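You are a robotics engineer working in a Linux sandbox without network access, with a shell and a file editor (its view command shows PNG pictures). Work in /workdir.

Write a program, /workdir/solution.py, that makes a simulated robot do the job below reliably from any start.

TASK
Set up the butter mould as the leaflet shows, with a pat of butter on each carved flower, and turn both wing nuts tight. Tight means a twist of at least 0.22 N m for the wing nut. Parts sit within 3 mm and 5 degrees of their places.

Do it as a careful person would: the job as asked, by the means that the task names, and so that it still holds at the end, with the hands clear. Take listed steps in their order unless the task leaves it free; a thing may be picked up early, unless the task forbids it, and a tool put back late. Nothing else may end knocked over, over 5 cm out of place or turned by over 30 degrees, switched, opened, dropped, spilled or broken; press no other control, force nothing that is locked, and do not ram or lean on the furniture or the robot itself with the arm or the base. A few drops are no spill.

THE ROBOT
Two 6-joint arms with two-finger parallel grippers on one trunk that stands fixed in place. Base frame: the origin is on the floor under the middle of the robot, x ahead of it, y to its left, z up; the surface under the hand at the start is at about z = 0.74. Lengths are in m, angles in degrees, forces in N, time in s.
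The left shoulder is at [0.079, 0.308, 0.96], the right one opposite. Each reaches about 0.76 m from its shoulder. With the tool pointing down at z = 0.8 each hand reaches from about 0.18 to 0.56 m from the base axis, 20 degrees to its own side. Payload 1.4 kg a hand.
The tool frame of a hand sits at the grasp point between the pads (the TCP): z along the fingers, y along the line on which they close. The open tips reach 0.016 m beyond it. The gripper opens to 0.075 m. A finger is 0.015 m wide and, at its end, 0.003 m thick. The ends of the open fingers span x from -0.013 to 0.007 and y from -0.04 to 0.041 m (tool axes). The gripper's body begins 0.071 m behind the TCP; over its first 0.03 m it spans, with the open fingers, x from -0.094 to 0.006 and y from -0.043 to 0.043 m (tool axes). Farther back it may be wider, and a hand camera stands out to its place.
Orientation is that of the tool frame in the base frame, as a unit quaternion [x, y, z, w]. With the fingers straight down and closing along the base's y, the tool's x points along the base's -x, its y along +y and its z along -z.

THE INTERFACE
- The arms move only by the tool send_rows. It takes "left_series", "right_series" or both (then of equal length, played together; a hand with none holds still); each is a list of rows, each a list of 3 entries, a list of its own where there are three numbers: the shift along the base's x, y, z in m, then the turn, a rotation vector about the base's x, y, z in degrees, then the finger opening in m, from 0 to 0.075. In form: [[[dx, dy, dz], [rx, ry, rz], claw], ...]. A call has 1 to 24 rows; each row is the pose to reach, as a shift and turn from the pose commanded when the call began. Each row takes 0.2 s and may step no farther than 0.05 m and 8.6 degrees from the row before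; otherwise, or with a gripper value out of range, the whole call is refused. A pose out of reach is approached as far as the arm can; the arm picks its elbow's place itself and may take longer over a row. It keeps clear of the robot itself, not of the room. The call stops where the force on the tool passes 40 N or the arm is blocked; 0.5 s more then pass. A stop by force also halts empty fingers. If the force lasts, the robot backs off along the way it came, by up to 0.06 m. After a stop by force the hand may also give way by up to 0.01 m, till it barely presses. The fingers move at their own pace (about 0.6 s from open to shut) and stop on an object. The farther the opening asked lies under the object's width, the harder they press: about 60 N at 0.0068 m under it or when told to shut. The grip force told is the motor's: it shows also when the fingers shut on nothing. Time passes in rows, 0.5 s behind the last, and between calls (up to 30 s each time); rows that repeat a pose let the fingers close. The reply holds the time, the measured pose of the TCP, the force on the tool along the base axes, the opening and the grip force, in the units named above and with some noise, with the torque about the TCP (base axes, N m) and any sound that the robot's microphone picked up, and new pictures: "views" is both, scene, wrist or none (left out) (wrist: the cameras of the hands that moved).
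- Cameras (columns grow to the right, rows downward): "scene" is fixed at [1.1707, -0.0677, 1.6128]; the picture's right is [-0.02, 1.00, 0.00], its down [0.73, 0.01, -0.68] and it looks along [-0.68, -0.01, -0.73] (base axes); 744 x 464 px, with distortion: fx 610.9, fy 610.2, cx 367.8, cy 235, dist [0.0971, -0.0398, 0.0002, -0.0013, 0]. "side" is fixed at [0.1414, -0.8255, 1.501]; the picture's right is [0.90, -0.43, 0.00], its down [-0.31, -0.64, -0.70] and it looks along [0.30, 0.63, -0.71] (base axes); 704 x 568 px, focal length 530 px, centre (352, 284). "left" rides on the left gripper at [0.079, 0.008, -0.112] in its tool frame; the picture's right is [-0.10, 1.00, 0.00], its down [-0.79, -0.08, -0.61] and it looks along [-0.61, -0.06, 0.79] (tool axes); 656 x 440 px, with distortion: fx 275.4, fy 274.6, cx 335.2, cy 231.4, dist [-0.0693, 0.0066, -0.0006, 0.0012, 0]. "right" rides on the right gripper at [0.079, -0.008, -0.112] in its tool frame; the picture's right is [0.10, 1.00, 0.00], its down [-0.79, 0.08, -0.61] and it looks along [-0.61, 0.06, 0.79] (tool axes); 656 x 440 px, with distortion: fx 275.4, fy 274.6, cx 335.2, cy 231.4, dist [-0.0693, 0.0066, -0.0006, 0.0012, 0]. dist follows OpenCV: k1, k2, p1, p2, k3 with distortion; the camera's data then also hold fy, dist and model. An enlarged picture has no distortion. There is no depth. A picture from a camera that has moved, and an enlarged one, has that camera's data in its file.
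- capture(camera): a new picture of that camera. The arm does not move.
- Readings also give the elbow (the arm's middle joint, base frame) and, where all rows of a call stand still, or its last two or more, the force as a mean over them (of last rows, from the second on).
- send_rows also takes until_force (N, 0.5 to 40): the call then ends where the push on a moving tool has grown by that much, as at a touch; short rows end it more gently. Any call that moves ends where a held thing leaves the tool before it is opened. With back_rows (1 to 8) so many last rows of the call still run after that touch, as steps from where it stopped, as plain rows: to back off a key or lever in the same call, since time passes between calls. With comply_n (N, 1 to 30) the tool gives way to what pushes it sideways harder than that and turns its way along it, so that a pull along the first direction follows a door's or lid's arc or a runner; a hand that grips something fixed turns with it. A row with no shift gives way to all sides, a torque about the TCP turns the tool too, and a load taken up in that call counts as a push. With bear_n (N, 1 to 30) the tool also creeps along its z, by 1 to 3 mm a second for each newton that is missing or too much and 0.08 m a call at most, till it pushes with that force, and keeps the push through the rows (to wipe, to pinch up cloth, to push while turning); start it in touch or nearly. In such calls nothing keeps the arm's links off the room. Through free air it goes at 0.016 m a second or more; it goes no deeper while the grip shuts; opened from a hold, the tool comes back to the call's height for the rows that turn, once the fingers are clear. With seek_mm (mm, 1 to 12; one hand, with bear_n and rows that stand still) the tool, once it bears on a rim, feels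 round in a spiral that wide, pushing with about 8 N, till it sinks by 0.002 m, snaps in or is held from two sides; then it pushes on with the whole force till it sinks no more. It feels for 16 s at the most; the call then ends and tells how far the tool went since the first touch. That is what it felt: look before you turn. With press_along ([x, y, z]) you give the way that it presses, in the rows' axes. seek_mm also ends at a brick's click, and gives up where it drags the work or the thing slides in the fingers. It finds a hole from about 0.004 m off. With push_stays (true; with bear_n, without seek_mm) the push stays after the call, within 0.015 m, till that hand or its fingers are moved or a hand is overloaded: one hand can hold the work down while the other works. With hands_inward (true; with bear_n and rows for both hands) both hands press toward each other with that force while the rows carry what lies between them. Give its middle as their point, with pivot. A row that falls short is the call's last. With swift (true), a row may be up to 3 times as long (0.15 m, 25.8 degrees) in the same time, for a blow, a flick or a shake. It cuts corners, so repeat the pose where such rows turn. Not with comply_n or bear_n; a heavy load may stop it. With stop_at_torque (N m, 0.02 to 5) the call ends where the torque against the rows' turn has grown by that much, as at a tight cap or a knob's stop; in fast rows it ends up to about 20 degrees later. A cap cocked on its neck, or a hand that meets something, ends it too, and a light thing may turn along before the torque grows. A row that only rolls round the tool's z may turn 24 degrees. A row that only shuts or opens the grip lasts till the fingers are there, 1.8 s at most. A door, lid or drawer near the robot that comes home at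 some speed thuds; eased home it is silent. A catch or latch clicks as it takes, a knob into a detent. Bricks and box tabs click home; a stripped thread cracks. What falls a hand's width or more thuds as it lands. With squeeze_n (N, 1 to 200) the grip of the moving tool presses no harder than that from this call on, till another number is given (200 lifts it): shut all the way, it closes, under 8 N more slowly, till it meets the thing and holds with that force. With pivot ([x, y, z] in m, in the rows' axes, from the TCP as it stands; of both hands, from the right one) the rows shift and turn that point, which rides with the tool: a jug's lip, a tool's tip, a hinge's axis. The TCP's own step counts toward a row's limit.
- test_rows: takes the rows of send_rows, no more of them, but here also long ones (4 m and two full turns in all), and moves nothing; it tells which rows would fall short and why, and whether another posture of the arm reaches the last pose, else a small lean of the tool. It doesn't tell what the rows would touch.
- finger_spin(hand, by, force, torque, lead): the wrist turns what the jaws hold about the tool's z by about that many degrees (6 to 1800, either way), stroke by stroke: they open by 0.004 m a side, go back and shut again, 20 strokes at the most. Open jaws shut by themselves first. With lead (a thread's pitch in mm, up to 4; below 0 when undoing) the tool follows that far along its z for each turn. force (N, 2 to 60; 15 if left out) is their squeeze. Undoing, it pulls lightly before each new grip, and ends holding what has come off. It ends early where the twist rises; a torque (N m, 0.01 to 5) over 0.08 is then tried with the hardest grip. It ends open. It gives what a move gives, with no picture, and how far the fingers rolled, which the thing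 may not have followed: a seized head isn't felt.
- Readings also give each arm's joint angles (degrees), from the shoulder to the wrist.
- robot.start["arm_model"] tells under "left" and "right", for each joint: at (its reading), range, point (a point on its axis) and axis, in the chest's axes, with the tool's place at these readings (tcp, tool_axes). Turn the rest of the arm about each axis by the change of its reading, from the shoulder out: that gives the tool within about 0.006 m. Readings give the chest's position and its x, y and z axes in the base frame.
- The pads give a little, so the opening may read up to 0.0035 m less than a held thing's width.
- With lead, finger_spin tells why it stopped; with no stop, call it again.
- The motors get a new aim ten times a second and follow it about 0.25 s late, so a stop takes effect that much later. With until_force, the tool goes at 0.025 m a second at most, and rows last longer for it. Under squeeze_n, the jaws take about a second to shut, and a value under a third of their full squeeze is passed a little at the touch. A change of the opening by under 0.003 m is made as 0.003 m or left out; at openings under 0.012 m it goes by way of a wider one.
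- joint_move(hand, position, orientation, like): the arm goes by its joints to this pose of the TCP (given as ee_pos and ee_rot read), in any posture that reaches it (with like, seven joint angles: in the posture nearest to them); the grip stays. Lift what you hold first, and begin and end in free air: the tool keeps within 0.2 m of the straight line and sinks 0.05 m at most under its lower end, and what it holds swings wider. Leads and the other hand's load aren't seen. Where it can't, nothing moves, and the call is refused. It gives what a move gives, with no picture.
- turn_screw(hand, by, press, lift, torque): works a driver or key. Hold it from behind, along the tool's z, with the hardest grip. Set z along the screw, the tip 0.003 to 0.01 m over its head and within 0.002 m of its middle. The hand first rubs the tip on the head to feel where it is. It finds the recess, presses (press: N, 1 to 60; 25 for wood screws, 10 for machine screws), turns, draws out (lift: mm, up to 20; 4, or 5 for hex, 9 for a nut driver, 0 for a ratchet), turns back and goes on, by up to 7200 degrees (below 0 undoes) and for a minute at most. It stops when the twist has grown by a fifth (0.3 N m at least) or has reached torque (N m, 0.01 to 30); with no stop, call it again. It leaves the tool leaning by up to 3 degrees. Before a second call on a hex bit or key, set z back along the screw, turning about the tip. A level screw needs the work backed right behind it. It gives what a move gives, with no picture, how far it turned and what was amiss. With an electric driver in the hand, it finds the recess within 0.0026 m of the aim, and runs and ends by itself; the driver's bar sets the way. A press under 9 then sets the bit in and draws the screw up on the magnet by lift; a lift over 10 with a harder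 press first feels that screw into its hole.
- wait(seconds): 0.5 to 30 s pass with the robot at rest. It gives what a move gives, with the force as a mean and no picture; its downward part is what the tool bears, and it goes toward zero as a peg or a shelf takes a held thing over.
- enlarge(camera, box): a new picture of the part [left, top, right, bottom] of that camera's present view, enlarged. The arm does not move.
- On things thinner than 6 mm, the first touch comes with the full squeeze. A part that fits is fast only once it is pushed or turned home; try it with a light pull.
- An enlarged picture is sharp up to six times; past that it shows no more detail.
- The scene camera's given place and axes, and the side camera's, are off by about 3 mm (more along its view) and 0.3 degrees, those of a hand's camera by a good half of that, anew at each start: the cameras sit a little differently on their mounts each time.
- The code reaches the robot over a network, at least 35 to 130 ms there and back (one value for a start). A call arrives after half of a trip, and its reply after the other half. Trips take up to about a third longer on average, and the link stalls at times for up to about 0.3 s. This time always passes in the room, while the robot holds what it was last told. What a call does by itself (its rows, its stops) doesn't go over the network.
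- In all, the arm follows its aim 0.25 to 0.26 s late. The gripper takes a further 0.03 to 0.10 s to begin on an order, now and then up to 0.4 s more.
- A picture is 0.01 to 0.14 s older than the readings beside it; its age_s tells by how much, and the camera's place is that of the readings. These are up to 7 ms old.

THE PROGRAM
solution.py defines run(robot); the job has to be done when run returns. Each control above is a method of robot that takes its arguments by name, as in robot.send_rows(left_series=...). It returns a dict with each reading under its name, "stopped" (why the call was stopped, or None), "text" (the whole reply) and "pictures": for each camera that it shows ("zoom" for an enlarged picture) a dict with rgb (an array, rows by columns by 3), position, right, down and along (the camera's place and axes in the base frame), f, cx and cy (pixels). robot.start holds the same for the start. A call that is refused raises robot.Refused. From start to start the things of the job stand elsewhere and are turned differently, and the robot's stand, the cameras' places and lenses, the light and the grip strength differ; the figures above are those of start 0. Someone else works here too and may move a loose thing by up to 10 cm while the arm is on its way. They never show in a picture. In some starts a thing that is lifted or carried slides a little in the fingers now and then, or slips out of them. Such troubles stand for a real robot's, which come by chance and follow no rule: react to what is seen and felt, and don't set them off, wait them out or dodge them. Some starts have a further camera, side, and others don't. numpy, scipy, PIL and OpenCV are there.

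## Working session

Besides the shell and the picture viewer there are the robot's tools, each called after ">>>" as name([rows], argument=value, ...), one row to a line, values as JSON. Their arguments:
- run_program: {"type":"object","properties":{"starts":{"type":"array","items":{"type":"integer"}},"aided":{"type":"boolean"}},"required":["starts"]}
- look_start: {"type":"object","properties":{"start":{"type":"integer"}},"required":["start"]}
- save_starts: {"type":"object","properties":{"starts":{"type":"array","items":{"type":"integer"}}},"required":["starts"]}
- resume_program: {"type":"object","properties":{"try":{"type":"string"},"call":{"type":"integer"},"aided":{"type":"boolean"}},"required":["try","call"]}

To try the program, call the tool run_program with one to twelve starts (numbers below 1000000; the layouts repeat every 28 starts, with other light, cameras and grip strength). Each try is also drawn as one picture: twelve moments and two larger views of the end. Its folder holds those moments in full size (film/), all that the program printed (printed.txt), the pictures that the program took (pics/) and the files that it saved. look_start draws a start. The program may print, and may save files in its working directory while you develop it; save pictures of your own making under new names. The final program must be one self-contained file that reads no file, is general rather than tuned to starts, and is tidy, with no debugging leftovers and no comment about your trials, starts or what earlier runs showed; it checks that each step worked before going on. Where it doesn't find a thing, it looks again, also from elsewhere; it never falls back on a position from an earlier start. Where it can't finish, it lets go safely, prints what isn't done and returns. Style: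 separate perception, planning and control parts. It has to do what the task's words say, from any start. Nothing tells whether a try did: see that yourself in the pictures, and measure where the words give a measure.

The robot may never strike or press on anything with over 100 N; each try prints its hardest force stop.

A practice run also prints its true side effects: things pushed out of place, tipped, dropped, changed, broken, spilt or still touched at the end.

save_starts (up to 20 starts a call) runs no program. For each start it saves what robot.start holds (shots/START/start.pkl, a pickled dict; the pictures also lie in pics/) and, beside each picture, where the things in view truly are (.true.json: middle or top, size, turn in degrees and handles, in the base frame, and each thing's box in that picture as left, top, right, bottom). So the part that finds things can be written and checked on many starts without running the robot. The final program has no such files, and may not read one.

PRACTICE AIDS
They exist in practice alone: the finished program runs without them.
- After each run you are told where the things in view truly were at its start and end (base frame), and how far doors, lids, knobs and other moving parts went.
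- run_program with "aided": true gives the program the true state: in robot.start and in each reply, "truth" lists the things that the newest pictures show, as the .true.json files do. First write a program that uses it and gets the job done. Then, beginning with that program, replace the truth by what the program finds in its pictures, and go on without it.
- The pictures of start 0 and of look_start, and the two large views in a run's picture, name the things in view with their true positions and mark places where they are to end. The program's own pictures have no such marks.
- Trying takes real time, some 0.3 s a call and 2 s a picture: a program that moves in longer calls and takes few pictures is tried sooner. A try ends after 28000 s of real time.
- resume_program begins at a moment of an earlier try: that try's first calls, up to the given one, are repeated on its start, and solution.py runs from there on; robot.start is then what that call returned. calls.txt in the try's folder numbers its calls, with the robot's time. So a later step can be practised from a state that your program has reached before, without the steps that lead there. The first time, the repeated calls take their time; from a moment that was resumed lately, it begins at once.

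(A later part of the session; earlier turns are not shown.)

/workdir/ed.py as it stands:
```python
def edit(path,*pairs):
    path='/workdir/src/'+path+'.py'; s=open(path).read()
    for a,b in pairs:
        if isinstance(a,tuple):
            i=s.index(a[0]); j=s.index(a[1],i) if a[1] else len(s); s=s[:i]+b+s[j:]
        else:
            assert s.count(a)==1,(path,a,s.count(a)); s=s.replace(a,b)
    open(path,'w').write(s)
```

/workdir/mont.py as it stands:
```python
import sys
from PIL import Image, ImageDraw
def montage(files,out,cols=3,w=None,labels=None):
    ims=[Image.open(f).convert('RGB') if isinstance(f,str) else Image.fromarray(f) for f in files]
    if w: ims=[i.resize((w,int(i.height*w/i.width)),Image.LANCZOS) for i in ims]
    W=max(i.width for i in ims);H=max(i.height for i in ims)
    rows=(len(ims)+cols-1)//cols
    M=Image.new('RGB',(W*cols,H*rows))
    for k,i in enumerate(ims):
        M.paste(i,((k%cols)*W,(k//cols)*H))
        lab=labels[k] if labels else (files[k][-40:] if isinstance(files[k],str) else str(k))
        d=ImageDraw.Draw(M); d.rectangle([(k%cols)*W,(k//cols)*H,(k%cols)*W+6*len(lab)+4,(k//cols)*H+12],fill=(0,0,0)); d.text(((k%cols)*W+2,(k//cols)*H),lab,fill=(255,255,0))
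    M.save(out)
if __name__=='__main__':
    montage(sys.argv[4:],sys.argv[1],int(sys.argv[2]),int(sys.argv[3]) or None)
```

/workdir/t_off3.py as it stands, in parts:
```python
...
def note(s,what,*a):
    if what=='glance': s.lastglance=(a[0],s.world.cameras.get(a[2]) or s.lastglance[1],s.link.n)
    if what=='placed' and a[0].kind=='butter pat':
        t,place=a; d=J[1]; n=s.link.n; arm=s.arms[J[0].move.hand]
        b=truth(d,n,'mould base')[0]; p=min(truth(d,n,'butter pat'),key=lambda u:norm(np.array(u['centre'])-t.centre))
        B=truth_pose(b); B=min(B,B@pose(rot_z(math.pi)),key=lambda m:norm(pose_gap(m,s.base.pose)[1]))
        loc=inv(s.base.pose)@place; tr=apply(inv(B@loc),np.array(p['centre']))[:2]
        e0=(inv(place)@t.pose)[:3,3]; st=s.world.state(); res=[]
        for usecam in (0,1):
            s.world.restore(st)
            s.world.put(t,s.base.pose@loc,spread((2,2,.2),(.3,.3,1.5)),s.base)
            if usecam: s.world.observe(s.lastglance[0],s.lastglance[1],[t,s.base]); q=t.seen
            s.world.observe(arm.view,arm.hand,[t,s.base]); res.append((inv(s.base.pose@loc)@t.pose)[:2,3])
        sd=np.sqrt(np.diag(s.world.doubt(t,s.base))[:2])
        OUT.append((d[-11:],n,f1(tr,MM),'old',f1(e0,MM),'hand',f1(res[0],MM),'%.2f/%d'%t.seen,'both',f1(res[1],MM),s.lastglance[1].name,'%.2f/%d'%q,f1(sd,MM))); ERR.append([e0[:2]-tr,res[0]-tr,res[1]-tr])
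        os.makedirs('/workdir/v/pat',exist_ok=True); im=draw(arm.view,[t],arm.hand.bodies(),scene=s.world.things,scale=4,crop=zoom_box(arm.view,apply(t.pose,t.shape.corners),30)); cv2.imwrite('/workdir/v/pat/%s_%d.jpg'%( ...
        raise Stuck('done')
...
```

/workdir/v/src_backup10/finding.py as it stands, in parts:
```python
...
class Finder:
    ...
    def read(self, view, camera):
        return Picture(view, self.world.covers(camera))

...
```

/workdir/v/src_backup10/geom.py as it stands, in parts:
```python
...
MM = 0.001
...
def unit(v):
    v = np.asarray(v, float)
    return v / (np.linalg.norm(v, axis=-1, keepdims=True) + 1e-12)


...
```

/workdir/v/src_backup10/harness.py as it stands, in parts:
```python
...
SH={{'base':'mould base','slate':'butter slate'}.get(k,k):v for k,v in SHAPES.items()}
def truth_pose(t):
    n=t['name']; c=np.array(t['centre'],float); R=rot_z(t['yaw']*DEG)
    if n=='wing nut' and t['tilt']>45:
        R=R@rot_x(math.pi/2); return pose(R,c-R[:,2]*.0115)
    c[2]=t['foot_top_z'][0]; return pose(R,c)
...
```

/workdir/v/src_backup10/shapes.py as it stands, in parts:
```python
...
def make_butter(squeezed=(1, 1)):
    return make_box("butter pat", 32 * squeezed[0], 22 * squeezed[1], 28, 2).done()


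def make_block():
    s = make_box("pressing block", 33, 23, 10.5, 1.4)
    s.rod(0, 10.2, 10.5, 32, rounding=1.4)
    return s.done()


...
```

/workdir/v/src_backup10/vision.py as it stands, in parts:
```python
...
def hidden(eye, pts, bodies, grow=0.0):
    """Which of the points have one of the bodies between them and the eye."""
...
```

View /workdir/v/m.png

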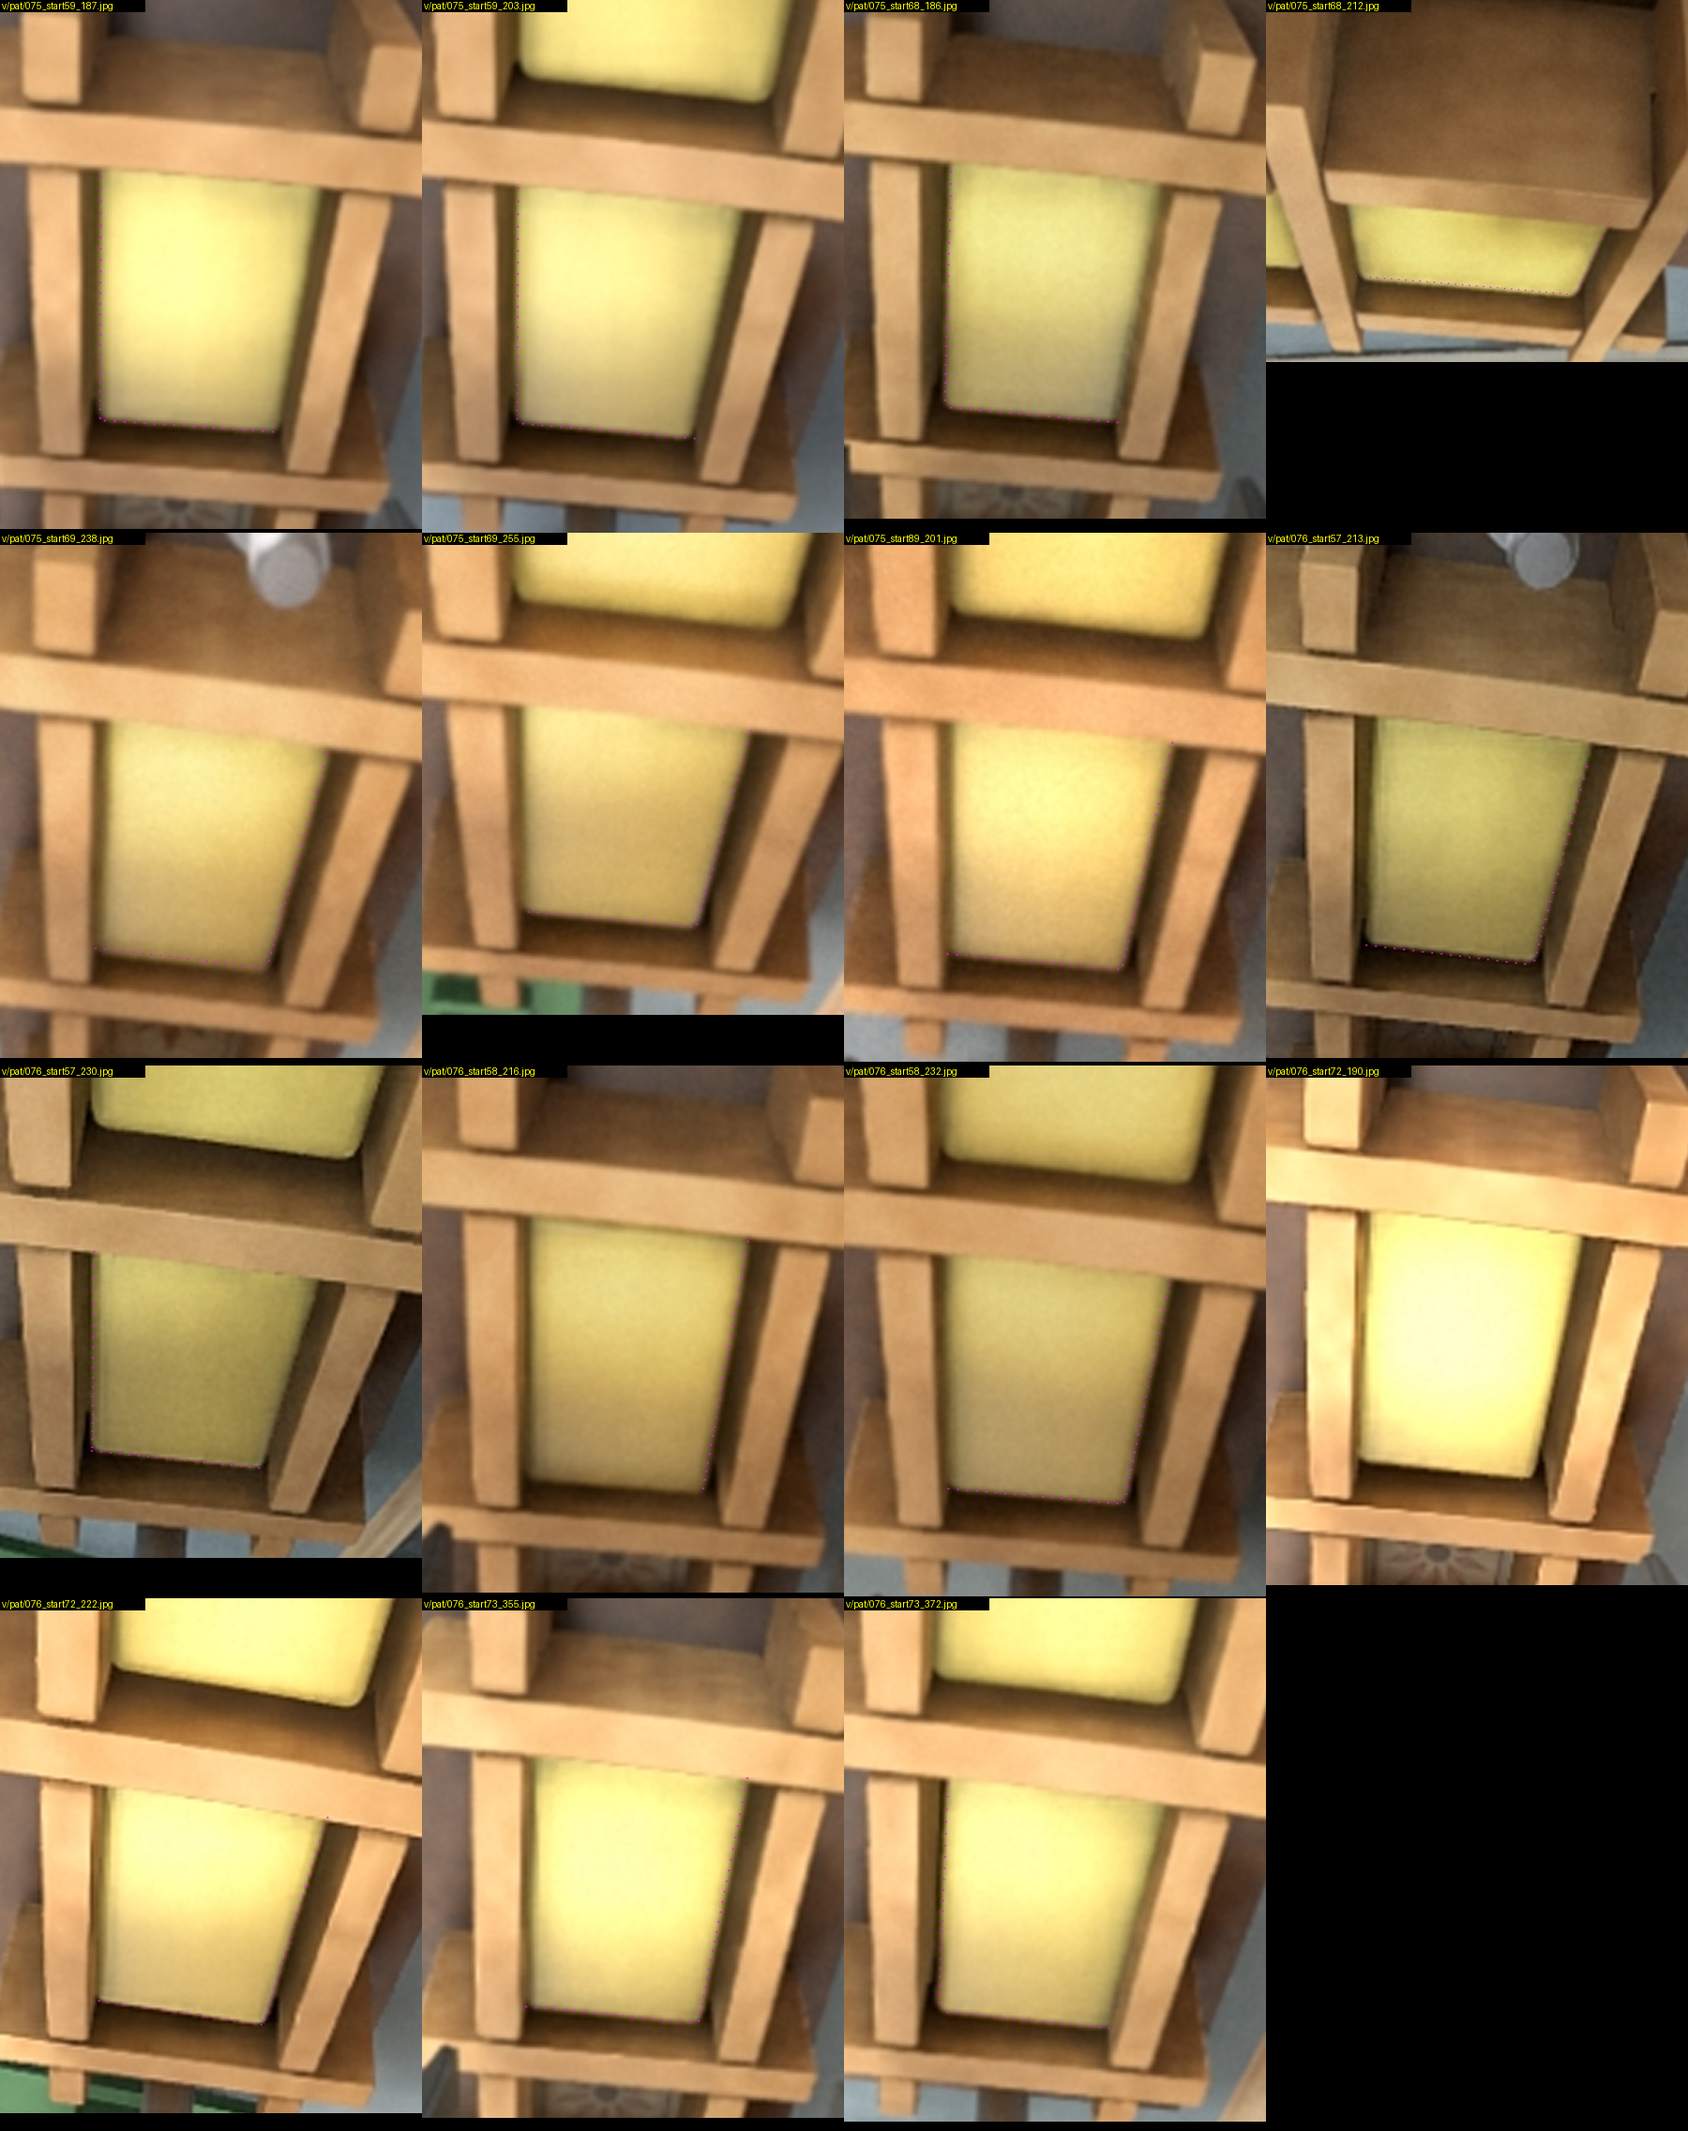

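```bash
cd /workdir; cat src/vision.py; sed -n 1,95p src/shapes.py
```

```text
from shapes import *


class View:
    """A picture with its camera. `pose` takes camera axes (right, down, along) to the base frame."""

    def __init__(self, picture):
        self.rgb = np.asarray(picture["rgb"])
        self.height, self.width = self.rgb.shape[:2]
        axes = np.column_stack([picture["right"], picture["down"], picture["along"]])
        self.pose = pose(Rotation.from_matrix(axes).as_matrix(), picture["position"])
        self.focal = np.array([picture["f"], picture.get("fy") or picture["f"]])
        self.centre = np.array([picture["cx"], picture["cy"]]) - 0.5
        dist = picture.get("dist")
        self.dist = np.zeros(5) if dist is None else np.array(dist, float)
        self.smooth = cv2.GaussianBlur(self.rgb.astype(np.float32), (0, 0), 0.7)

    def project(self, pts):
        """Pixels, depths and normalised image points of base-frame points."""
        p = (np.asarray(pts) - self.pose[:3, 3]) @ self.pose[:3, :3]
        depth = p[..., 2]
        flat = np.clip(p[..., :2] / np.maximum(depth, 0.01)[..., None], -2, 2)
        x, y = flat[..., 0], flat[..., 1]
        k1, k2, p1, p2, k3 = self.dist
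        r2 = x * x + y * y
        gain = 1 + np.minimum(r2, 3) * (k1 + np.minimum(r2, 3) * (k2 + np.minimum(r2, 3) * k3))
        bent = np.stack([x * gain + 2 * p1 * x * y + p2 * (r2 + 2 * x * x),
                         y * gain + 2 * p2 * x * y + p1 * (r2 + 2 * y * y)], -1)
        return bent * self.focal + self.centre, depth, flat

    def rays(self, pixels):
        matrix = np.array([[self.focal[0], 0, self.centre[0]], [0, self.focal[1], self.centre[1]], [0, 0, 1]])
        flat = cv2.undistortPoints(np.asarray(pixels, float).reshape(-1, 1, 2), matrix, self.dist)[:, 0]
        return np.column_stack([flat, np.ones(len(flat))]) @ self.pose[:3, :3].T

    def on_level(self, pixels, z):
        rays, eye = self.rays(pixels), self.pose[:3, 3]
        return eye + rays * ((z - eye[2]) / np.minimum(rays[:, 2], -1e-3))[:, None]

    def inside(self, pixels, margin=0):
        return ((pixels >= margin) & (pixels <= np.array([self.width, self.height]) - 1 - margin)).all(-1)

    def colours(self, pixels, image=None):
        grid = np.asarray(pixels, np.float32)
        flat = grid.reshape(-1, 2)
        count = len(flat)
        flat = np.resize(flat, (-(-max(count, 1) // 512), 512, 2)) if count else np.zeros((1, 512, 2), np.float32)
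        image = self.smooth if image is None else image
        values = cv2.remap(image, flat, None, cv2.INTER_LINEAR, borderMode=cv2.BORDER_REPLICATE)
        return values.reshape(-1, *image.shape[2:])[:count].reshape(*grid.shape[:-1], *image.shape[2:])


class Body:
    def __init__(self, shape, where):
        self.shape, self.pose = shape, where


BEAM = Body(make_box("the robot's beam", 164, 436, 68, 0).done(), shift(0, 0, 0.79))


def hand_bodies(tool, opening):
    return [Body(PALM, tool)] + [Body(f, tool @ shift(0, way * opening / 2, 0)) for f, way in zip(FINGERS, (-1, 1))]


def hidden(eye, pts, bodies, grow=0.0):
    """Which of the points have one of the bodies between them and the eye."""
    out = np.zeros(len(pts), bool)
    ways = unit(pts - eye)
    for body in bodies:
        corners = apply(body.pose, body.shape.corners)
        middle = (corners.min(0) + corners.max(0)) / 2 - eye
        radius = np.linalg.norm(corners - eye - middle, axis=1).max() + grow
        near = np.flatnonzero(~out & (middle @ middle - (ways @ middle) ** 2 < radius ** 2))
        if not len(near):
            continue
        back = inv(body.pose)
        start = apply(back, eye)
        span = apply(back, pts[near]) - start
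        for planes, _ in body.shape.solids:
            gap = planes[:, :3] @ start + planes[:, 3] - grow
            rate = span @ planes[:, :3].T
            rate[np.abs(rate) < 1e-9] = 1e-9
            t = -gap / rate
            enter = np.where(rate < 0, t, 0).max(1)
            leave = np.where(rate > 0, t, 1).min(1)
            out[near[np.maximum(enter, 0) < np.minimum(leave, 1)]] = True
    return out


def edge_points(view, body, spacing):
    """Points along the edges that face the camera, in the body's frame: point, tangent, outward way, weight, rim."""
    eye = apply(inv(body.pose), view.pose[:3, 3])
    lines = body.shape.lines
    for x, radius, low, high, weight in body.shape.rods:
        to_eye = eye[:2] - [x, 0]
        if norm(to_eye) > radius * 1.2:
            for way in (-1, 1):
                a = math.atan2(to_eye[1], to_eye[0]) + way * math.acos(radius / norm(to_eye))
                px, py = x + radius * math.cos(a), radius * math.sin(a)
                faces = [f(a + b) for b in (-0.3, 0.3) for f in (math.cos, math.sin, lambda _: 0)]
                lines = np.vstack([lines, [px, py, low, px, py, high, *faces, 0, weight]])
    a, b = lines[:, 0:3], lines[:, 3:6]
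    far = np.maximum(np.linalg.norm((a + b) / 2 - eye, axis=1), 0.05)
    seen = np.linalg.norm(np.cross(b - a, unit((a + b) / 2 - eye)), axis=1) * view.focal[0] / far / spacing
    total = np.cumsum(seen + 1e-9)
    marks = np.arange(0.5, total[-1])
    which = np.searchsorted(total, marks)
    part = (total[which] - marks) / (seen[which] + 1e-9)
    lines = lines[which]
    pts = lines[:, 0:3] + (lines[:, 3:6] - lines[:, 0:3]) * part[:, None]
    tangent, face1, face2 = unit(lines[:, 3:6] - lines[:, 0:3]), lines[:, 6:9], lines[:, 9:12]
    sight = unit(eye - pts)
    facing = np.sort(np.column_stack([(face1 * sight).sum(1), (face2 * sight).sum(1)]), axis=1)
    rim = facing[:, 0] < 0
    outward = unit(face1 + face2)
    across = unit(np.cross(tangent, sight))
    across *= np.sign((across * outward).sum(1) + 1e-9)[:, None]
    inset = (face1 + face2) / (1 + (face1 * face2).sum(1))[:, None]
    pts = pts + lines[:, 12:13] * (np.where(rim[:, None], across, outward) - inset)
    keep = (facing[:, 1] > 0.03) & (rim | (facing[:, 0] > 0.12))
    lift = inset * (lines[:, 12:13] + 0.3 * MM)
    return dict(local=pts[keep], tangent=tangent[keep], across=across[keep], lift=lift[keep], weight=lines[keep, 13],
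                rim=rim[keep], line=which[keep], part=part[keep])


def visible_edges(view, body, scene, hands=(), spacing=5.0):
    """The body's edge points that this view shows, with their pixels and the pixel normals."""
    e = edge_points(view, body, spacing)
    pts = apply(body.pose, e["local"])
    pixel, depth, _ = view.project(pts)
    keep = view.inside(pixel, 3) & (depth > 0.03)
    eye = view.pose[:3, 3]
    lifted = apply(body.pose, e["local"] + e["lift"])
    keep[keep] = ~hidden(eye, lifted[keep], [body] + [b for b in scene if b is not body])
    keep[keep] = ~hidden(eye, lifted[keep], hands, 1.5 * MM)
    e = {k: v[keep] for k, v in e.items()}
    pts, pixel = pts[keep], pixel[keep]
    along = unit(view.project(pts + e["tangent"] @ body.pose[:3, :3].T * 0.2 * MM)[0] - pixel)
    normal = along[:, ::-1] * [1, -1]
    outward = view.project(pts + e["across"] @ body.pose[:3, :3].T * 0.2 * MM)[0] - pixel
    e.update(pixel=pixel, normal=normal * np.sign((normal * outward).sum(1) + 1e-12)[:, None])
    return e


CHANNELS = np.array([[0.33, 0.34, 0.33], [1.0, 0.0, -1.0], [0.5, -1.0, 0.5]], np.float32).T


def find_edges(view, e, reach):
    """Colour steps across each edge point: their offsets along the normal (px) and their strengths."""
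    steps = np.arange(-reach - 2, reach + 3, dtype=float)
    normal = e["normal"]
    grid = e["pixel"][:, None] + normal[:, None] * steps[:, None]
    side = normal[:, None, ::-1] * [1.3, -1.3]
    profile = (view.colours(grid) + view.colours(grid + side) + view.colours(grid - side)) @ CHANNELS / 3
    change = profile[:, 2:] - profile[:, :-2]
    size = np.linalg.norm(change, axis=2)
    before, here, after = size[:, :-2], size[:, 1:-1], size[:, 2:]
    peak = (here > before) & (here >= after)
    offset = steps[2:-2] + 0.5 * (before - after) / np.minimum(before - 2 * here + after, -1e-6) * peak
    strength = here / (profile[:, 2:-2, 0] + 30)
    strength = np.clip((strength - 0.025) / (strength + 0.12), 0, 1) * peak
    return offset, strength


def pull_rows(view, pts, normal, pivot):
    """How each point's pixel moves along its normal for a shift and a turn about the pivot."""
    _, depth, flat = view.project(pts)
    g = normal * view.focal / depth[:, None]
    g = np.column_stack([g, -(g * flat).sum(1)]) @ view.pose[:3, :3].T
    return np.hstack([g, np.cross(pts - pivot, g)])


def match(offset, strength, shifted, blur):
    """Soft choice among the steps near where the model now lies: residual (px) and trust."""
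    gap = offset - shifted[:, None]
    w = strength * np.exp(-0.5 * (gap / blur) ** 2)
    total = w.sum(1)
    return (w * gap).sum(1) / (total + 1e-9), total / (total + 0.08)


class Mover:
    """A view or a body whose pose is being adjusted, by a shift and a turn about a pivot."""

    def __init__(self, thing, pivot):
        self.thing, self.first, self.pivot = thing, thing.pose.copy(), np.array(pivot)
        self.state = np.zeros(6)
        self.sign = -1 if isinstance(thing, View) else 1

    def set(self, state):
        self.state = state
        self.thing.pose = pose(exp_rot(state[3:]), self.pivot + state[:3]) @ shift(*-self.pivot) @ self.first


def spread(shifts_mm, turns_deg, rot=np.eye(3)):
    """A 6 x 6 covariance from standard deviations along the axes of rot."""
    axes = np.kron(np.eye(2), rot)
    sigma = np.concatenate([np.broadcast_to(shifts_mm, 3) * MM, np.broadcast_to(turns_deg, 3) * DEG])
    return axes @ np.diag(sigma ** 2) @ axes.T


def edge_maps(view, radius):
    """For each of 8 directions, how near each pixel is to an edge of that direction (at half size)."""
    if not hasattr(view, "maps"):
        image = view.smooth @ CHANNELS
        gx, gy = (cv2.Sobel(image, cv2.CV_32F, a, 1 - a, ksize=3) / 4 for a in (1, 0))
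        xx, yy, xy = (gx * gx).sum(2), (gy * gy).sum(2), (gx * gy).sum(2)
        strength = np.sqrt(xx + yy) / (image[..., 0] + 30)
        strength = np.clip((strength - 0.04) / (strength + 0.15), 0, 1)
        angle = np.arctan2(2 * xy, xx - yy)
        pool = np.ones((2, 2), np.uint8)
        view.maps = {0: [cv2.dilate(strength * np.clip(2 * np.cos(angle - k * np.float32(np.pi / 4)) - 1, 0, 1),
                                    pool, anchor=(0, 0))[::2, ::2] for k in range(8)]}
    if radius not in view.maps:
        disc = cv2.getStructuringElement(cv2.MORPH_ELLIPSE, (2 * (radius // 3) + 1,) * 2)
        planes = [cv2.GaussianBlur(cv2.dilate(m, disc), (0, 0), radius / 4) for m in view.maps[0]]
        view.maps[radius] = np.stack([m - 0.6 * cv2.blur(m, (4 * radius + 9,) * 2) for m in planes])
    return view.maps[radius]


def search(views, bodies, mover, cov, scene=(), hands=(), tries=1500):
    """Coarse pose by sampling the prior and narrowing down on the samples that lay edges on edges."""
    sets = []
    for view in views:
        found = [(b, visible_edges(view, b, scene, hands, 5.0)) for b in bodies]
        pts = np.vstack([apply(b.pose, e["local"]) for b, e in found])
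        pick = np.linspace(0, len(pts) - 1, min(len(pts), 260)).astype(int)
        pixel, normal, weight = (np.concatenate([e[k] for _, e in found])[pick] for k in ("pixel", "normal", "weight"))
        rows = [pull_rows(view, pts[pick], np.tile(a, (len(pick), 1)), mover.pivot) * mover.sign for a in np.eye(2)]
        bins = np.round(np.arctan2(normal[:, 1], normal[:, 0]) * 8 / np.pi).astype(int) % 8
        sets.append((view, pixel, rows, bins, weight))
    count = sum(s[4].sum() for s in sets)
    if count < 6:
        return
    rng = np.random.default_rng(0)
    root = np.linalg.cholesky(cov + np.eye(6) * 1e-12)
    reach = max(np.sqrt(np.median(((r @ root) ** 2).sum(1))) for s in sets for r in s[2] if len(r))
    draws, width = rng.normal(size=(tries, 6)) * 1.2, 0.45
    draws[0] = 0
    while True:
        radius = next((r for r in (2, 4, 8) if r >= reach * width * 0.9), 14)
        steps, score = draws @ root.T, -0.004 * (draws ** 2).sum(1)
        for view, pixel, rows, bins, weight in sets:
            maps = edge_maps(view, radius)
            u, v = (np.clip((pixel[:, k] + steps @ rows[k].T + 0.5) / 2, 0, maps.shape[2 - k] - 1).astype(int)
                    for k in (0, 1))
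            score += maps[bins, v, u] @ weight / count
        best = draws[np.argsort(-score)[:30]]
        if reach * width < 1.0:
            break
        draws = np.vstack([best, np.repeat(best, 20, 0) + rng.normal(size=(600, 6)) * width])
        width *= 0.62
    mover.set(mover.state + root @ best[0])


def fit(views, bodies, movers, cov, scene=(), hands=(), blurs=(3.0, 1.6, 1.0), spacing=5.0):
    """Adjusts the movers till the bodies' edges lie on the pictures' edges. Returns the covariance that is left."""
    slot = {id(m.thing): (m, np.arange(6 * i, 6 * i + 6)) for i, m in enumerate(movers)}
    info = prior = np.linalg.inv(cov + np.eye(len(cov)) * 1e-12)
    for blur in blurs:
        sets = []
        for view in views:
            for body in bodies:
                e = visible_edges(view, body, scene, hands, spacing)
                if len(e["pixel"]):
                    sets.append((view, body, e, *find_edges(view, e, int(3 * blur) + 1)))
        for _ in range(4):
            info, pull = prior.copy(), -prior @ np.concatenate([m.state for m in movers])
            for view, body, e, offset, strength in sets:
                pts = apply(body.pose, e["local"])
                shifted = ((view.project(pts)[0] - e["pixel"]) * e["normal"]).sum(1)
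                residual, trust = match(offset, strength, shifted, blur)
                used = [slot[key] for key in (id(view), id(body)) if key in slot]
                rows = np.hstack([m.sign * pull_rows(view, pts, e["normal"], m.pivot + m.state[:3]) for m, _ in used])
                at = np.concatenate([columns for _, columns in used])
                w = trust * e["weight"] / (blur * 1.2) ** 2
                info[np.ix_(at, at)] += rows.T @ (rows * w[:, None])
                pull[at] += rows.T @ (w * residual)
            step = np.linalg.solve(info, pull)
            for m, columns in slot.values():
                m.set(m.state + step[columns])
    return np.linalg.inv(info)


def try_out(view, mover, cov, scene, hands, tries=40):
    """Fits a body from many poses drawn from its prior, and keeps the best. Unlike `search` it works close to the lens."""
    results = []
    for draw in [mover.state, *np.random.default_rng(0).multivariate_normal(mover.state, cov, tries)]:
        mover.set(draw)
        fit([view], [mover.thing], [mover], cov * 4, scene, hands, blurs=(5.0, 2.5, 1.3), spacing=7.0)
        share, count = support(view, mover.thing, scene, hands)
        results.append((share * min(count / 25, 1) - 0.004 * mover.state @ np.linalg.solve(cov, mover.state), mover.state))
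    mover.set(max(results, key=lambda row: row[0])[1])


def support(view, body, scene=(), hands=()):
    """The share of the body's visible outline that lies on an edge in the picture, and how many points that is of."""
    e = visible_edges(view, body, scene, hands, 3.0)
    weight = e["weight"] * np.where(e["rim"], 1, 0.3)
    if weight.sum() < 1:
        return 0.0, 0.0
    offset, strength = find_edges(view, e, 3)
    hit = np.minimum((strength * np.exp(-0.5 * (offset / 1.0) ** 2)).max(1) / 0.3, 1)
    return float(hit @ weight / weight.sum()), float(weight.sum())
from geom import *
from scipy.spatial import ConvexHull


class Shape:
    """A part as the cameras see it: edges, upright cylinders, and convex solids that hide things. Built in mm."""

    def __init__(self, name, size):
        self.name, self.size = name, np.array(size) * MM
        self.lines, self.rods, self.solids = [], [], []

    def line(self, a, b, face1, face2, rounding=0.0, weight=1.0):
        self.lines.append([*np.multiply(a, MM), *np.multiply(b, MM), *face1, *face2, rounding * MM, weight])

    def prism(self, outline, low, high, rot=np.eye(3), rounding=0.0, ribs=True, inward=False, ends=(1, 1), weight=1.0):
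        """Edges of an anticlockwise outline drawn out along z (of the frame rot); inward makes it a hollow."""
        pts = np.column_stack([outline, np.zeros(len(outline))])
        ahead = np.roll(pts, -1, 0)
        sides = unit(np.cross(ahead - pts, UP)) * (-1 if inward else 1)
        for i, (a, b) in enumerate(zip(pts, ahead)):
            for z, way, end in ((low, -1, ends[0]), (high, 1, ends[1])):
                if end:
                    self.line(rot @ (a + UP * z), rot @ (b + UP * z), rot @ sides[i], rot @ UP * way * np.sign(end),
                              rounding if end > 0 else 0, weight * abs(end))
            if ribs:
                bulges = np.cross(sides[i - 1], sides[i])[2] > 0 and not inward
                self.line(rot @ (a + UP * low), rot @ (a + UP * high), rot @ sides[i - 1], rot @ sides[i],
                          rounding if bulges else 0, weight)

    def solid(self, corners):
        corners = np.array(corners, float) * MM
        self.solids.append((np.unique(ConvexHull(corners).equations.round(6), axis=0), corners))

    def block(self, xs, ys, zs):
        self.solid([(x, y, z) for x in xs for y in ys for z in zs])

    def rod(self, x, radius, low, high, rounding=0.0, ends=(-1, 1), weight=1.0):
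        self.prism(circle(x, radius), low, high, rounding=rounding, ribs=False, ends=ends, weight=weight)
        self.rods.append([x * MM, radius * MM, low * MM, high * MM, weight])
        self.solid([(*p, z) for p in circle(x, radius, 8) for z in (low, high)])

    def done(self):
        self.lines, self.rods = np.array(self.lines).reshape(-1, 14), np.array(self.rods).reshape(-1, 5)
        self.corners = np.vstack([c for _, c in self.solids])
        rim = np.vstack([self.corners, *(dots(line.reshape(2, 3), 0.012) for line in self.lines[:, :6])])
        self.rim = rim[np.unique(np.rint(rim / 0.006), axis=0, return_index=True)[1]]
        return self


def circle(x, radius, count=20):
    a = (np.arange(count) + 0.5) * 2 * math.pi / count
    radius = radius * 2 / (1 + math.cos(math.pi / count))
    return np.column_stack([x + radius * np.cos(a), radius * np.sin(a)])


def rectangle(half_x, half_y, y=0.0):
    return [(-half_x, y - half_y), (half_x, y - half_y), (half_x, y + half_y), (-half_x, y + half_y)]


STANDING = rot_x(math.pi / 2)


def make_box(name, x, y, z, rounding):
    s = Shape(name, (2 * x, 2 * y, z))
    s.prism(rectangle(x, y), 0, z, rounding=rounding)
    s.block((-x, x), (-y, y), (0, z))
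    return s


def make_base():
    """A slab with two grooves, four pegs, and two threaded studs on collars."""
    s = Shape("base", (274, 124, 120))
    s.prism(rectangle(137, 62), 2, 24)
    s.block((-137, 137), (-62, 62), (2, 18))
    s.block((-137, 137), (-23.6, 23.6), (18, 24))
    for way in (-1, 1):
        s.block((-137, 137), (way * 34.4, way * 62), (18, 24))
        s.block((way * 98.5, way * 137), (-62, 62), (18, 24))
        s.prism(rectangle(98.5, 5.4, way * 29), 18, 24, ribs=False, inward=True, ends=(0, 1))
        s.rod(way * 118, 8, 24, 97)
        s.rod(way * 118, 3.6, 97, 120, rounding=1, ends=(0, 1))
        for peg in (-20, 20):
            s.rod(way * 39 + peg, 3, 24, 29, rounding=1.5)
    return s.done()


def make_board(name, half, height, slots, half_slot, depth, from_top):
    s = Shape(name, (2 * half, 10, height))
    edge, floor = (height, height - depth) if from_top else (0, depth)
    notched = [(x + way * half_slot, z) for x in slots for way, z in ((-1, edge), (-1, floor), (1, floor), (1, edge))]
    outline = [(-half, edge), *notched, (half, edge), (half, height - edge), (-half, height - edge)]
    s.prism(outline[::-1] if from_top else outline, -5, 5, STANDING, rounding=1.15)
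    s.block((-half, half), (-5, 5), (floor, height - edge))
    walls = [-half, *(x + way * half_slot for x in slots for way in (-1, 1)), half]
    for span in zip(walls[::2], walls[1::2]):
```

```bash
cd /workdir; python - <<'E'
from ed import edit
edit('vision',
("""    keep[keep] = ~hidden(eye, lifted[keep], [body] + [b for b in scene if b is not body])
""","""    probes = pts + unit(eye - pts) * 3 * MM if body.shape.snug else lifted
    keep[keep] = ~hidden(eye, lifted[keep], [body])
    keep[keep] = ~hidden(eye, probes[keep], [b for b in scene if b is not body])
"""))
edit('shapes',
("""        self.lines, self.rods, self.solids = [], [], []
""","""        self.lines, self.rods, self.solids = [], [], []
        self.snug = name == "butter pat"  # Its edges are to be seen even where they touch a wall.
"""))
E
sed -i 's/^class Shape:/class Shape:/' src/shapes.py; python - <<'E'
import re
s=open('/workdir/src/harness.py').read()
if 'Shape.snug' not in s:
    s=s.replace("def truth_pose(t):","Shape.snug=False\ndef truth_pose(t):"); open('/workdir/src/harness.py','w').write(s)
E
time python t_off3.py; grep -n "POKING *=\|POKING," src/planning.py | head -3
```

```text
/workdir/runs/075_start59 167 192: wanted capture, was send_rows
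075_start59 203 [-2.0 -0.3] old [-2.0 0.1 -0.5] hand [-2.1 -0.2] 0.99/63 both [-2.2 0.1] side 0.99/69 [0.1 0.3]
/workdir/runs/075_start68 165 192: wanted capture, was send_rows
075_start68 212 [1.3 1.8] old [1.0 1.7 -0.4] hand [1.1 1.5] 1.00/51 both [1.1 1.5] side 0.17/54 [0.5 0.3]
075_start69 238 [1.9 -1.7] old [1.9 -1.6 -0.4] hand [1.0 -2.1] 0.78/63 both [1.6 -0.9] side 0.99/83 [0.1 0.2]
075_start69 255 [-0.1 -2.4] old [1.3 -1.3 -1.5] hand [0.3 -1.1] 0.66/60 both [-0.1 -2.4] scene 0.99/65 [0.2 0.2]
/workdir/runs/075_start89 159 175: wanted send_rows, was enlarge
075_start89 201 [-1.0 2.7] old [-0.7 2.2 -0.4] hand [-0.3 2.5] 1.00/40 both [-0.6 2.5] scene 0.99/80 [0.2 0.1]
076_start57 213 [1.6 -0.1] old [1.7 0.2 -0.7] hand [2.1 0.4] 0.97/63 both [1.6 0.5] scene 1.00/67 [0.2 0.2]
076_start57 237 [0.4 -0.3] old [-0.0 -0.0 0.0] hand [0.0 0.0] 0.00/0 both [0.0 0.0] scene 0.00/0 [2.0 2.0]
076_start58 216 [2.1 -2.6] old [1.0 -0.9 -1.4] hand [0.2 -2.4] 0.70/70 both [1.2 -2.3] scene 0.99/79 [0.2 0.1]
076_start58 232 [-0.7 -2.3] old [0.4 -0.6 -1.7] hand [-1.2 -1.6] 0.86/65 both [0.8 -1.8] scene 0.98/83 [0.2 0.1]
/workdir/runs/076_start72 170 195: wanted capture, was send_rows
/workdir/runs/076_start72 190 the part has left the fingers
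/workdir/runs/076_start72 198 222: wanted send_rows, was enlarge
076_start73 355 [-1.2 -2.9] old [-0.8 -1.1 -1.4] hand [-1.7 -2.9] 0.97/43 both [-0.7 -2.8] scene 0.96/91 [0.2 0.1]
/workdir/runs/076_start73 355 364: wanted send_rows, was enlarge
[[0.7 1.1]
 [0.8 0.5]
 [0.6 0.4]]
5:OPEN, POKING, STUD = 0.075, 0.013, 0.118
real	1m41.772s
user	1m41.119s
sys	0m0.500s
```

```bash
cd /workdir; python mont.py v/m.png 4 400 v/pat/075_start69_2*.jpg v/pat/076_start58_2*.jpg
```

```text
(no output)
```

View /workdir/v/m.png

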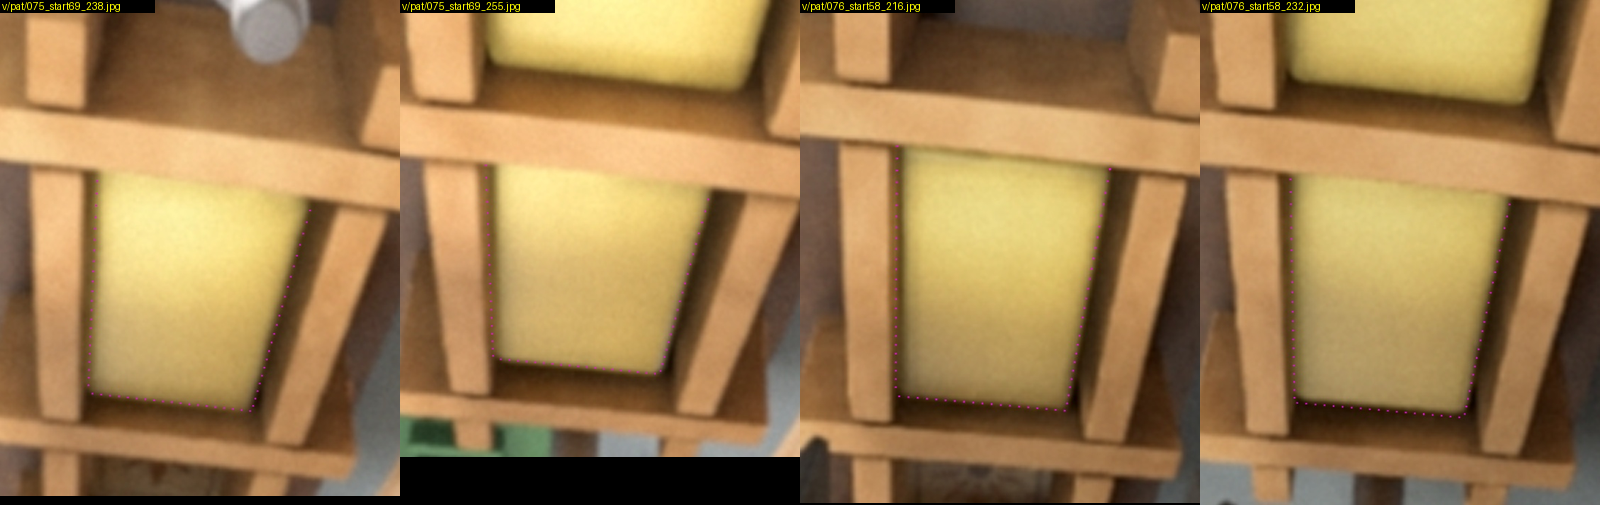

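```bash
cd /workdir; python - <<'E'
from ed import edit
edit('shapes',
("""        self.snug = name == "butter pat"  # Its edges are to be seen even where they touch a wall.
""","""        self.snug = False
"""),
("""def make_block():""","""def make_cell_butter():
    \"\"\"A pat as it shows in its cell: snug against the walls, which shade its rounded edges.\"\"\"
    s = make_butter((0.98, 0.97))
    s.snug = True
    return s


def make_block():"""))
s=open('t_off3.py').read()
s=s.replace("            if usecam:","            t.shape=make_cell_butter()\n            if usecam:")
s=s.replace("        os.makedirs('/workdir/v/pat'","        print(d,p.get('size'),file=sys.stderr)\n        os.makedirs('/workdir/v/pat'")
open('t_off3.py','w').write(s)
E
time python t_off3.py 2>v/err.txt; head -5 v/err.txt
```

```text
075_start59 187 [-2.0 0.4] old [-2.0 0.5 -0.0] hand [-1.6 -0.1] 1.00/65 both [-1.6 -0.1] side 1.00/61 [0.2 0.3]
075_start59 203 [-2.0 -0.3] old [-2.1 0.4 -0.2] hand [-1.7 -0.2] 1.00/62 both [-1.9 -0.1] side 0.99/70 [0.1 0.3]
075_start68 186 [-1.8 1.8] old [-1.2 1.4 -0.9] hand [-1.4 1.3] 0.99/63 both [-1.7 1.5] scene 1.00/49 [0.2 0.2]
075_start68 212 [1.3 1.8] old [-0.0 0.2 0.6] hand [1.1 1.8] 0.99/51 both [1.2 2.0] scene 1.00/25 [0.3 0.2]
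075_start69 238 [1.9 -1.7] old [0.4 -0.0 1.0] hand [1.9 -0.8] 0.74/63 both [1.9 -1.6] side 0.95/90 [0.1 0.2]
075_start69 255 [-0.1 -2.4] old [0.1 -2.2 -0.2] hand [0.7 -1.4] 1.00/59 both [0.8 -1.5] scene 1.00/65 [0.2 0.2]
/workdir/runs/075_start89 159 175: wanted send_rows, was enlarge
075_start89 201 [-1.0 2.7] old [-0.7 2.1 -0.5] hand [-1.0 1.4] 1.00/63 both [-0.1 1.8] scene 0.99/80 [0.2 0.1]
076_start57 213 [1.6 -0.1] old [1.2 -0.3 -1.1] hand [1.7 0.4] 1.00/62 both [1.9 0.4] scene 1.00/67 [0.2 0.2]
076_start57 230 [0.4 -0.3] old [0.5 -0.2 -0.5] hand [0.3 0.0] 1.00/55 both [0.3 -0.0] side 0.99/61 [0.2 0.2]
076_start58 216 [2.1 -2.6] old [0.4 -1.9 -0.4] hand [1.0 -1.2] 0.96/75 both [0.9 -1.5] scene 1.00/86 [0.2 0.1]
076_start58 232 [-0.7 -2.3] old [-0.8 -1.6 -0.7] hand [-0.8 -1.6] 1.00/63 both [0.1 -1.6] scene 0.93/91 [0.2 0.1]
076_start72 190 [-3.0 -0.5] old [-2.6 -1.9 -0.7] hand [-2.5 -1.4] 1.00/66 both [-2.7 -1.6] side 1.00/50 [0.2 0.2]
/workdir/runs/076_start72 190 the part has left the fingers
076_start72 222 [-3.0 -1.3] old [-1.8 -1.1 -0.9] hand [-2.0 -0.9] 1.00/61 both [-2.1 -1.0] scene 0.99/64 [0.2 0.2]
076_start73 355 [-1.2 -2.9] old [-1.0 -1.6 -0.9] hand [-0.9 -1.4] 0.99/65 both [-1.2 -1.7] scene 0.94/96 [0.2 0.1]
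076_start73 372 [-1.9 1.1] old [-0.7 1.6 -0.7] hand [-0.7 1.0] 0.98/61 both [-0.7 1.3] scene 0.96/111 [0.2 0.1]
[[0.8 0.9]
 [0.6 0.8]
 [0.6 0.7]]
/workdir/runs/075_start59 [0.064, 0.044, 0.028]
/workdir/runs/075_start59 [0.064, 0.044, 0.028]
/workdir/runs/075_start68 [0.064, 0.044, 0.028]
/workdir/runs/075_start68 [0.064, 0.044, 0.028]
/workdir/runs/075_start69 [0.064, 0.044, 0.028]
real	2m4.804s
user	2m2.340s
sys	0m0.882s
```

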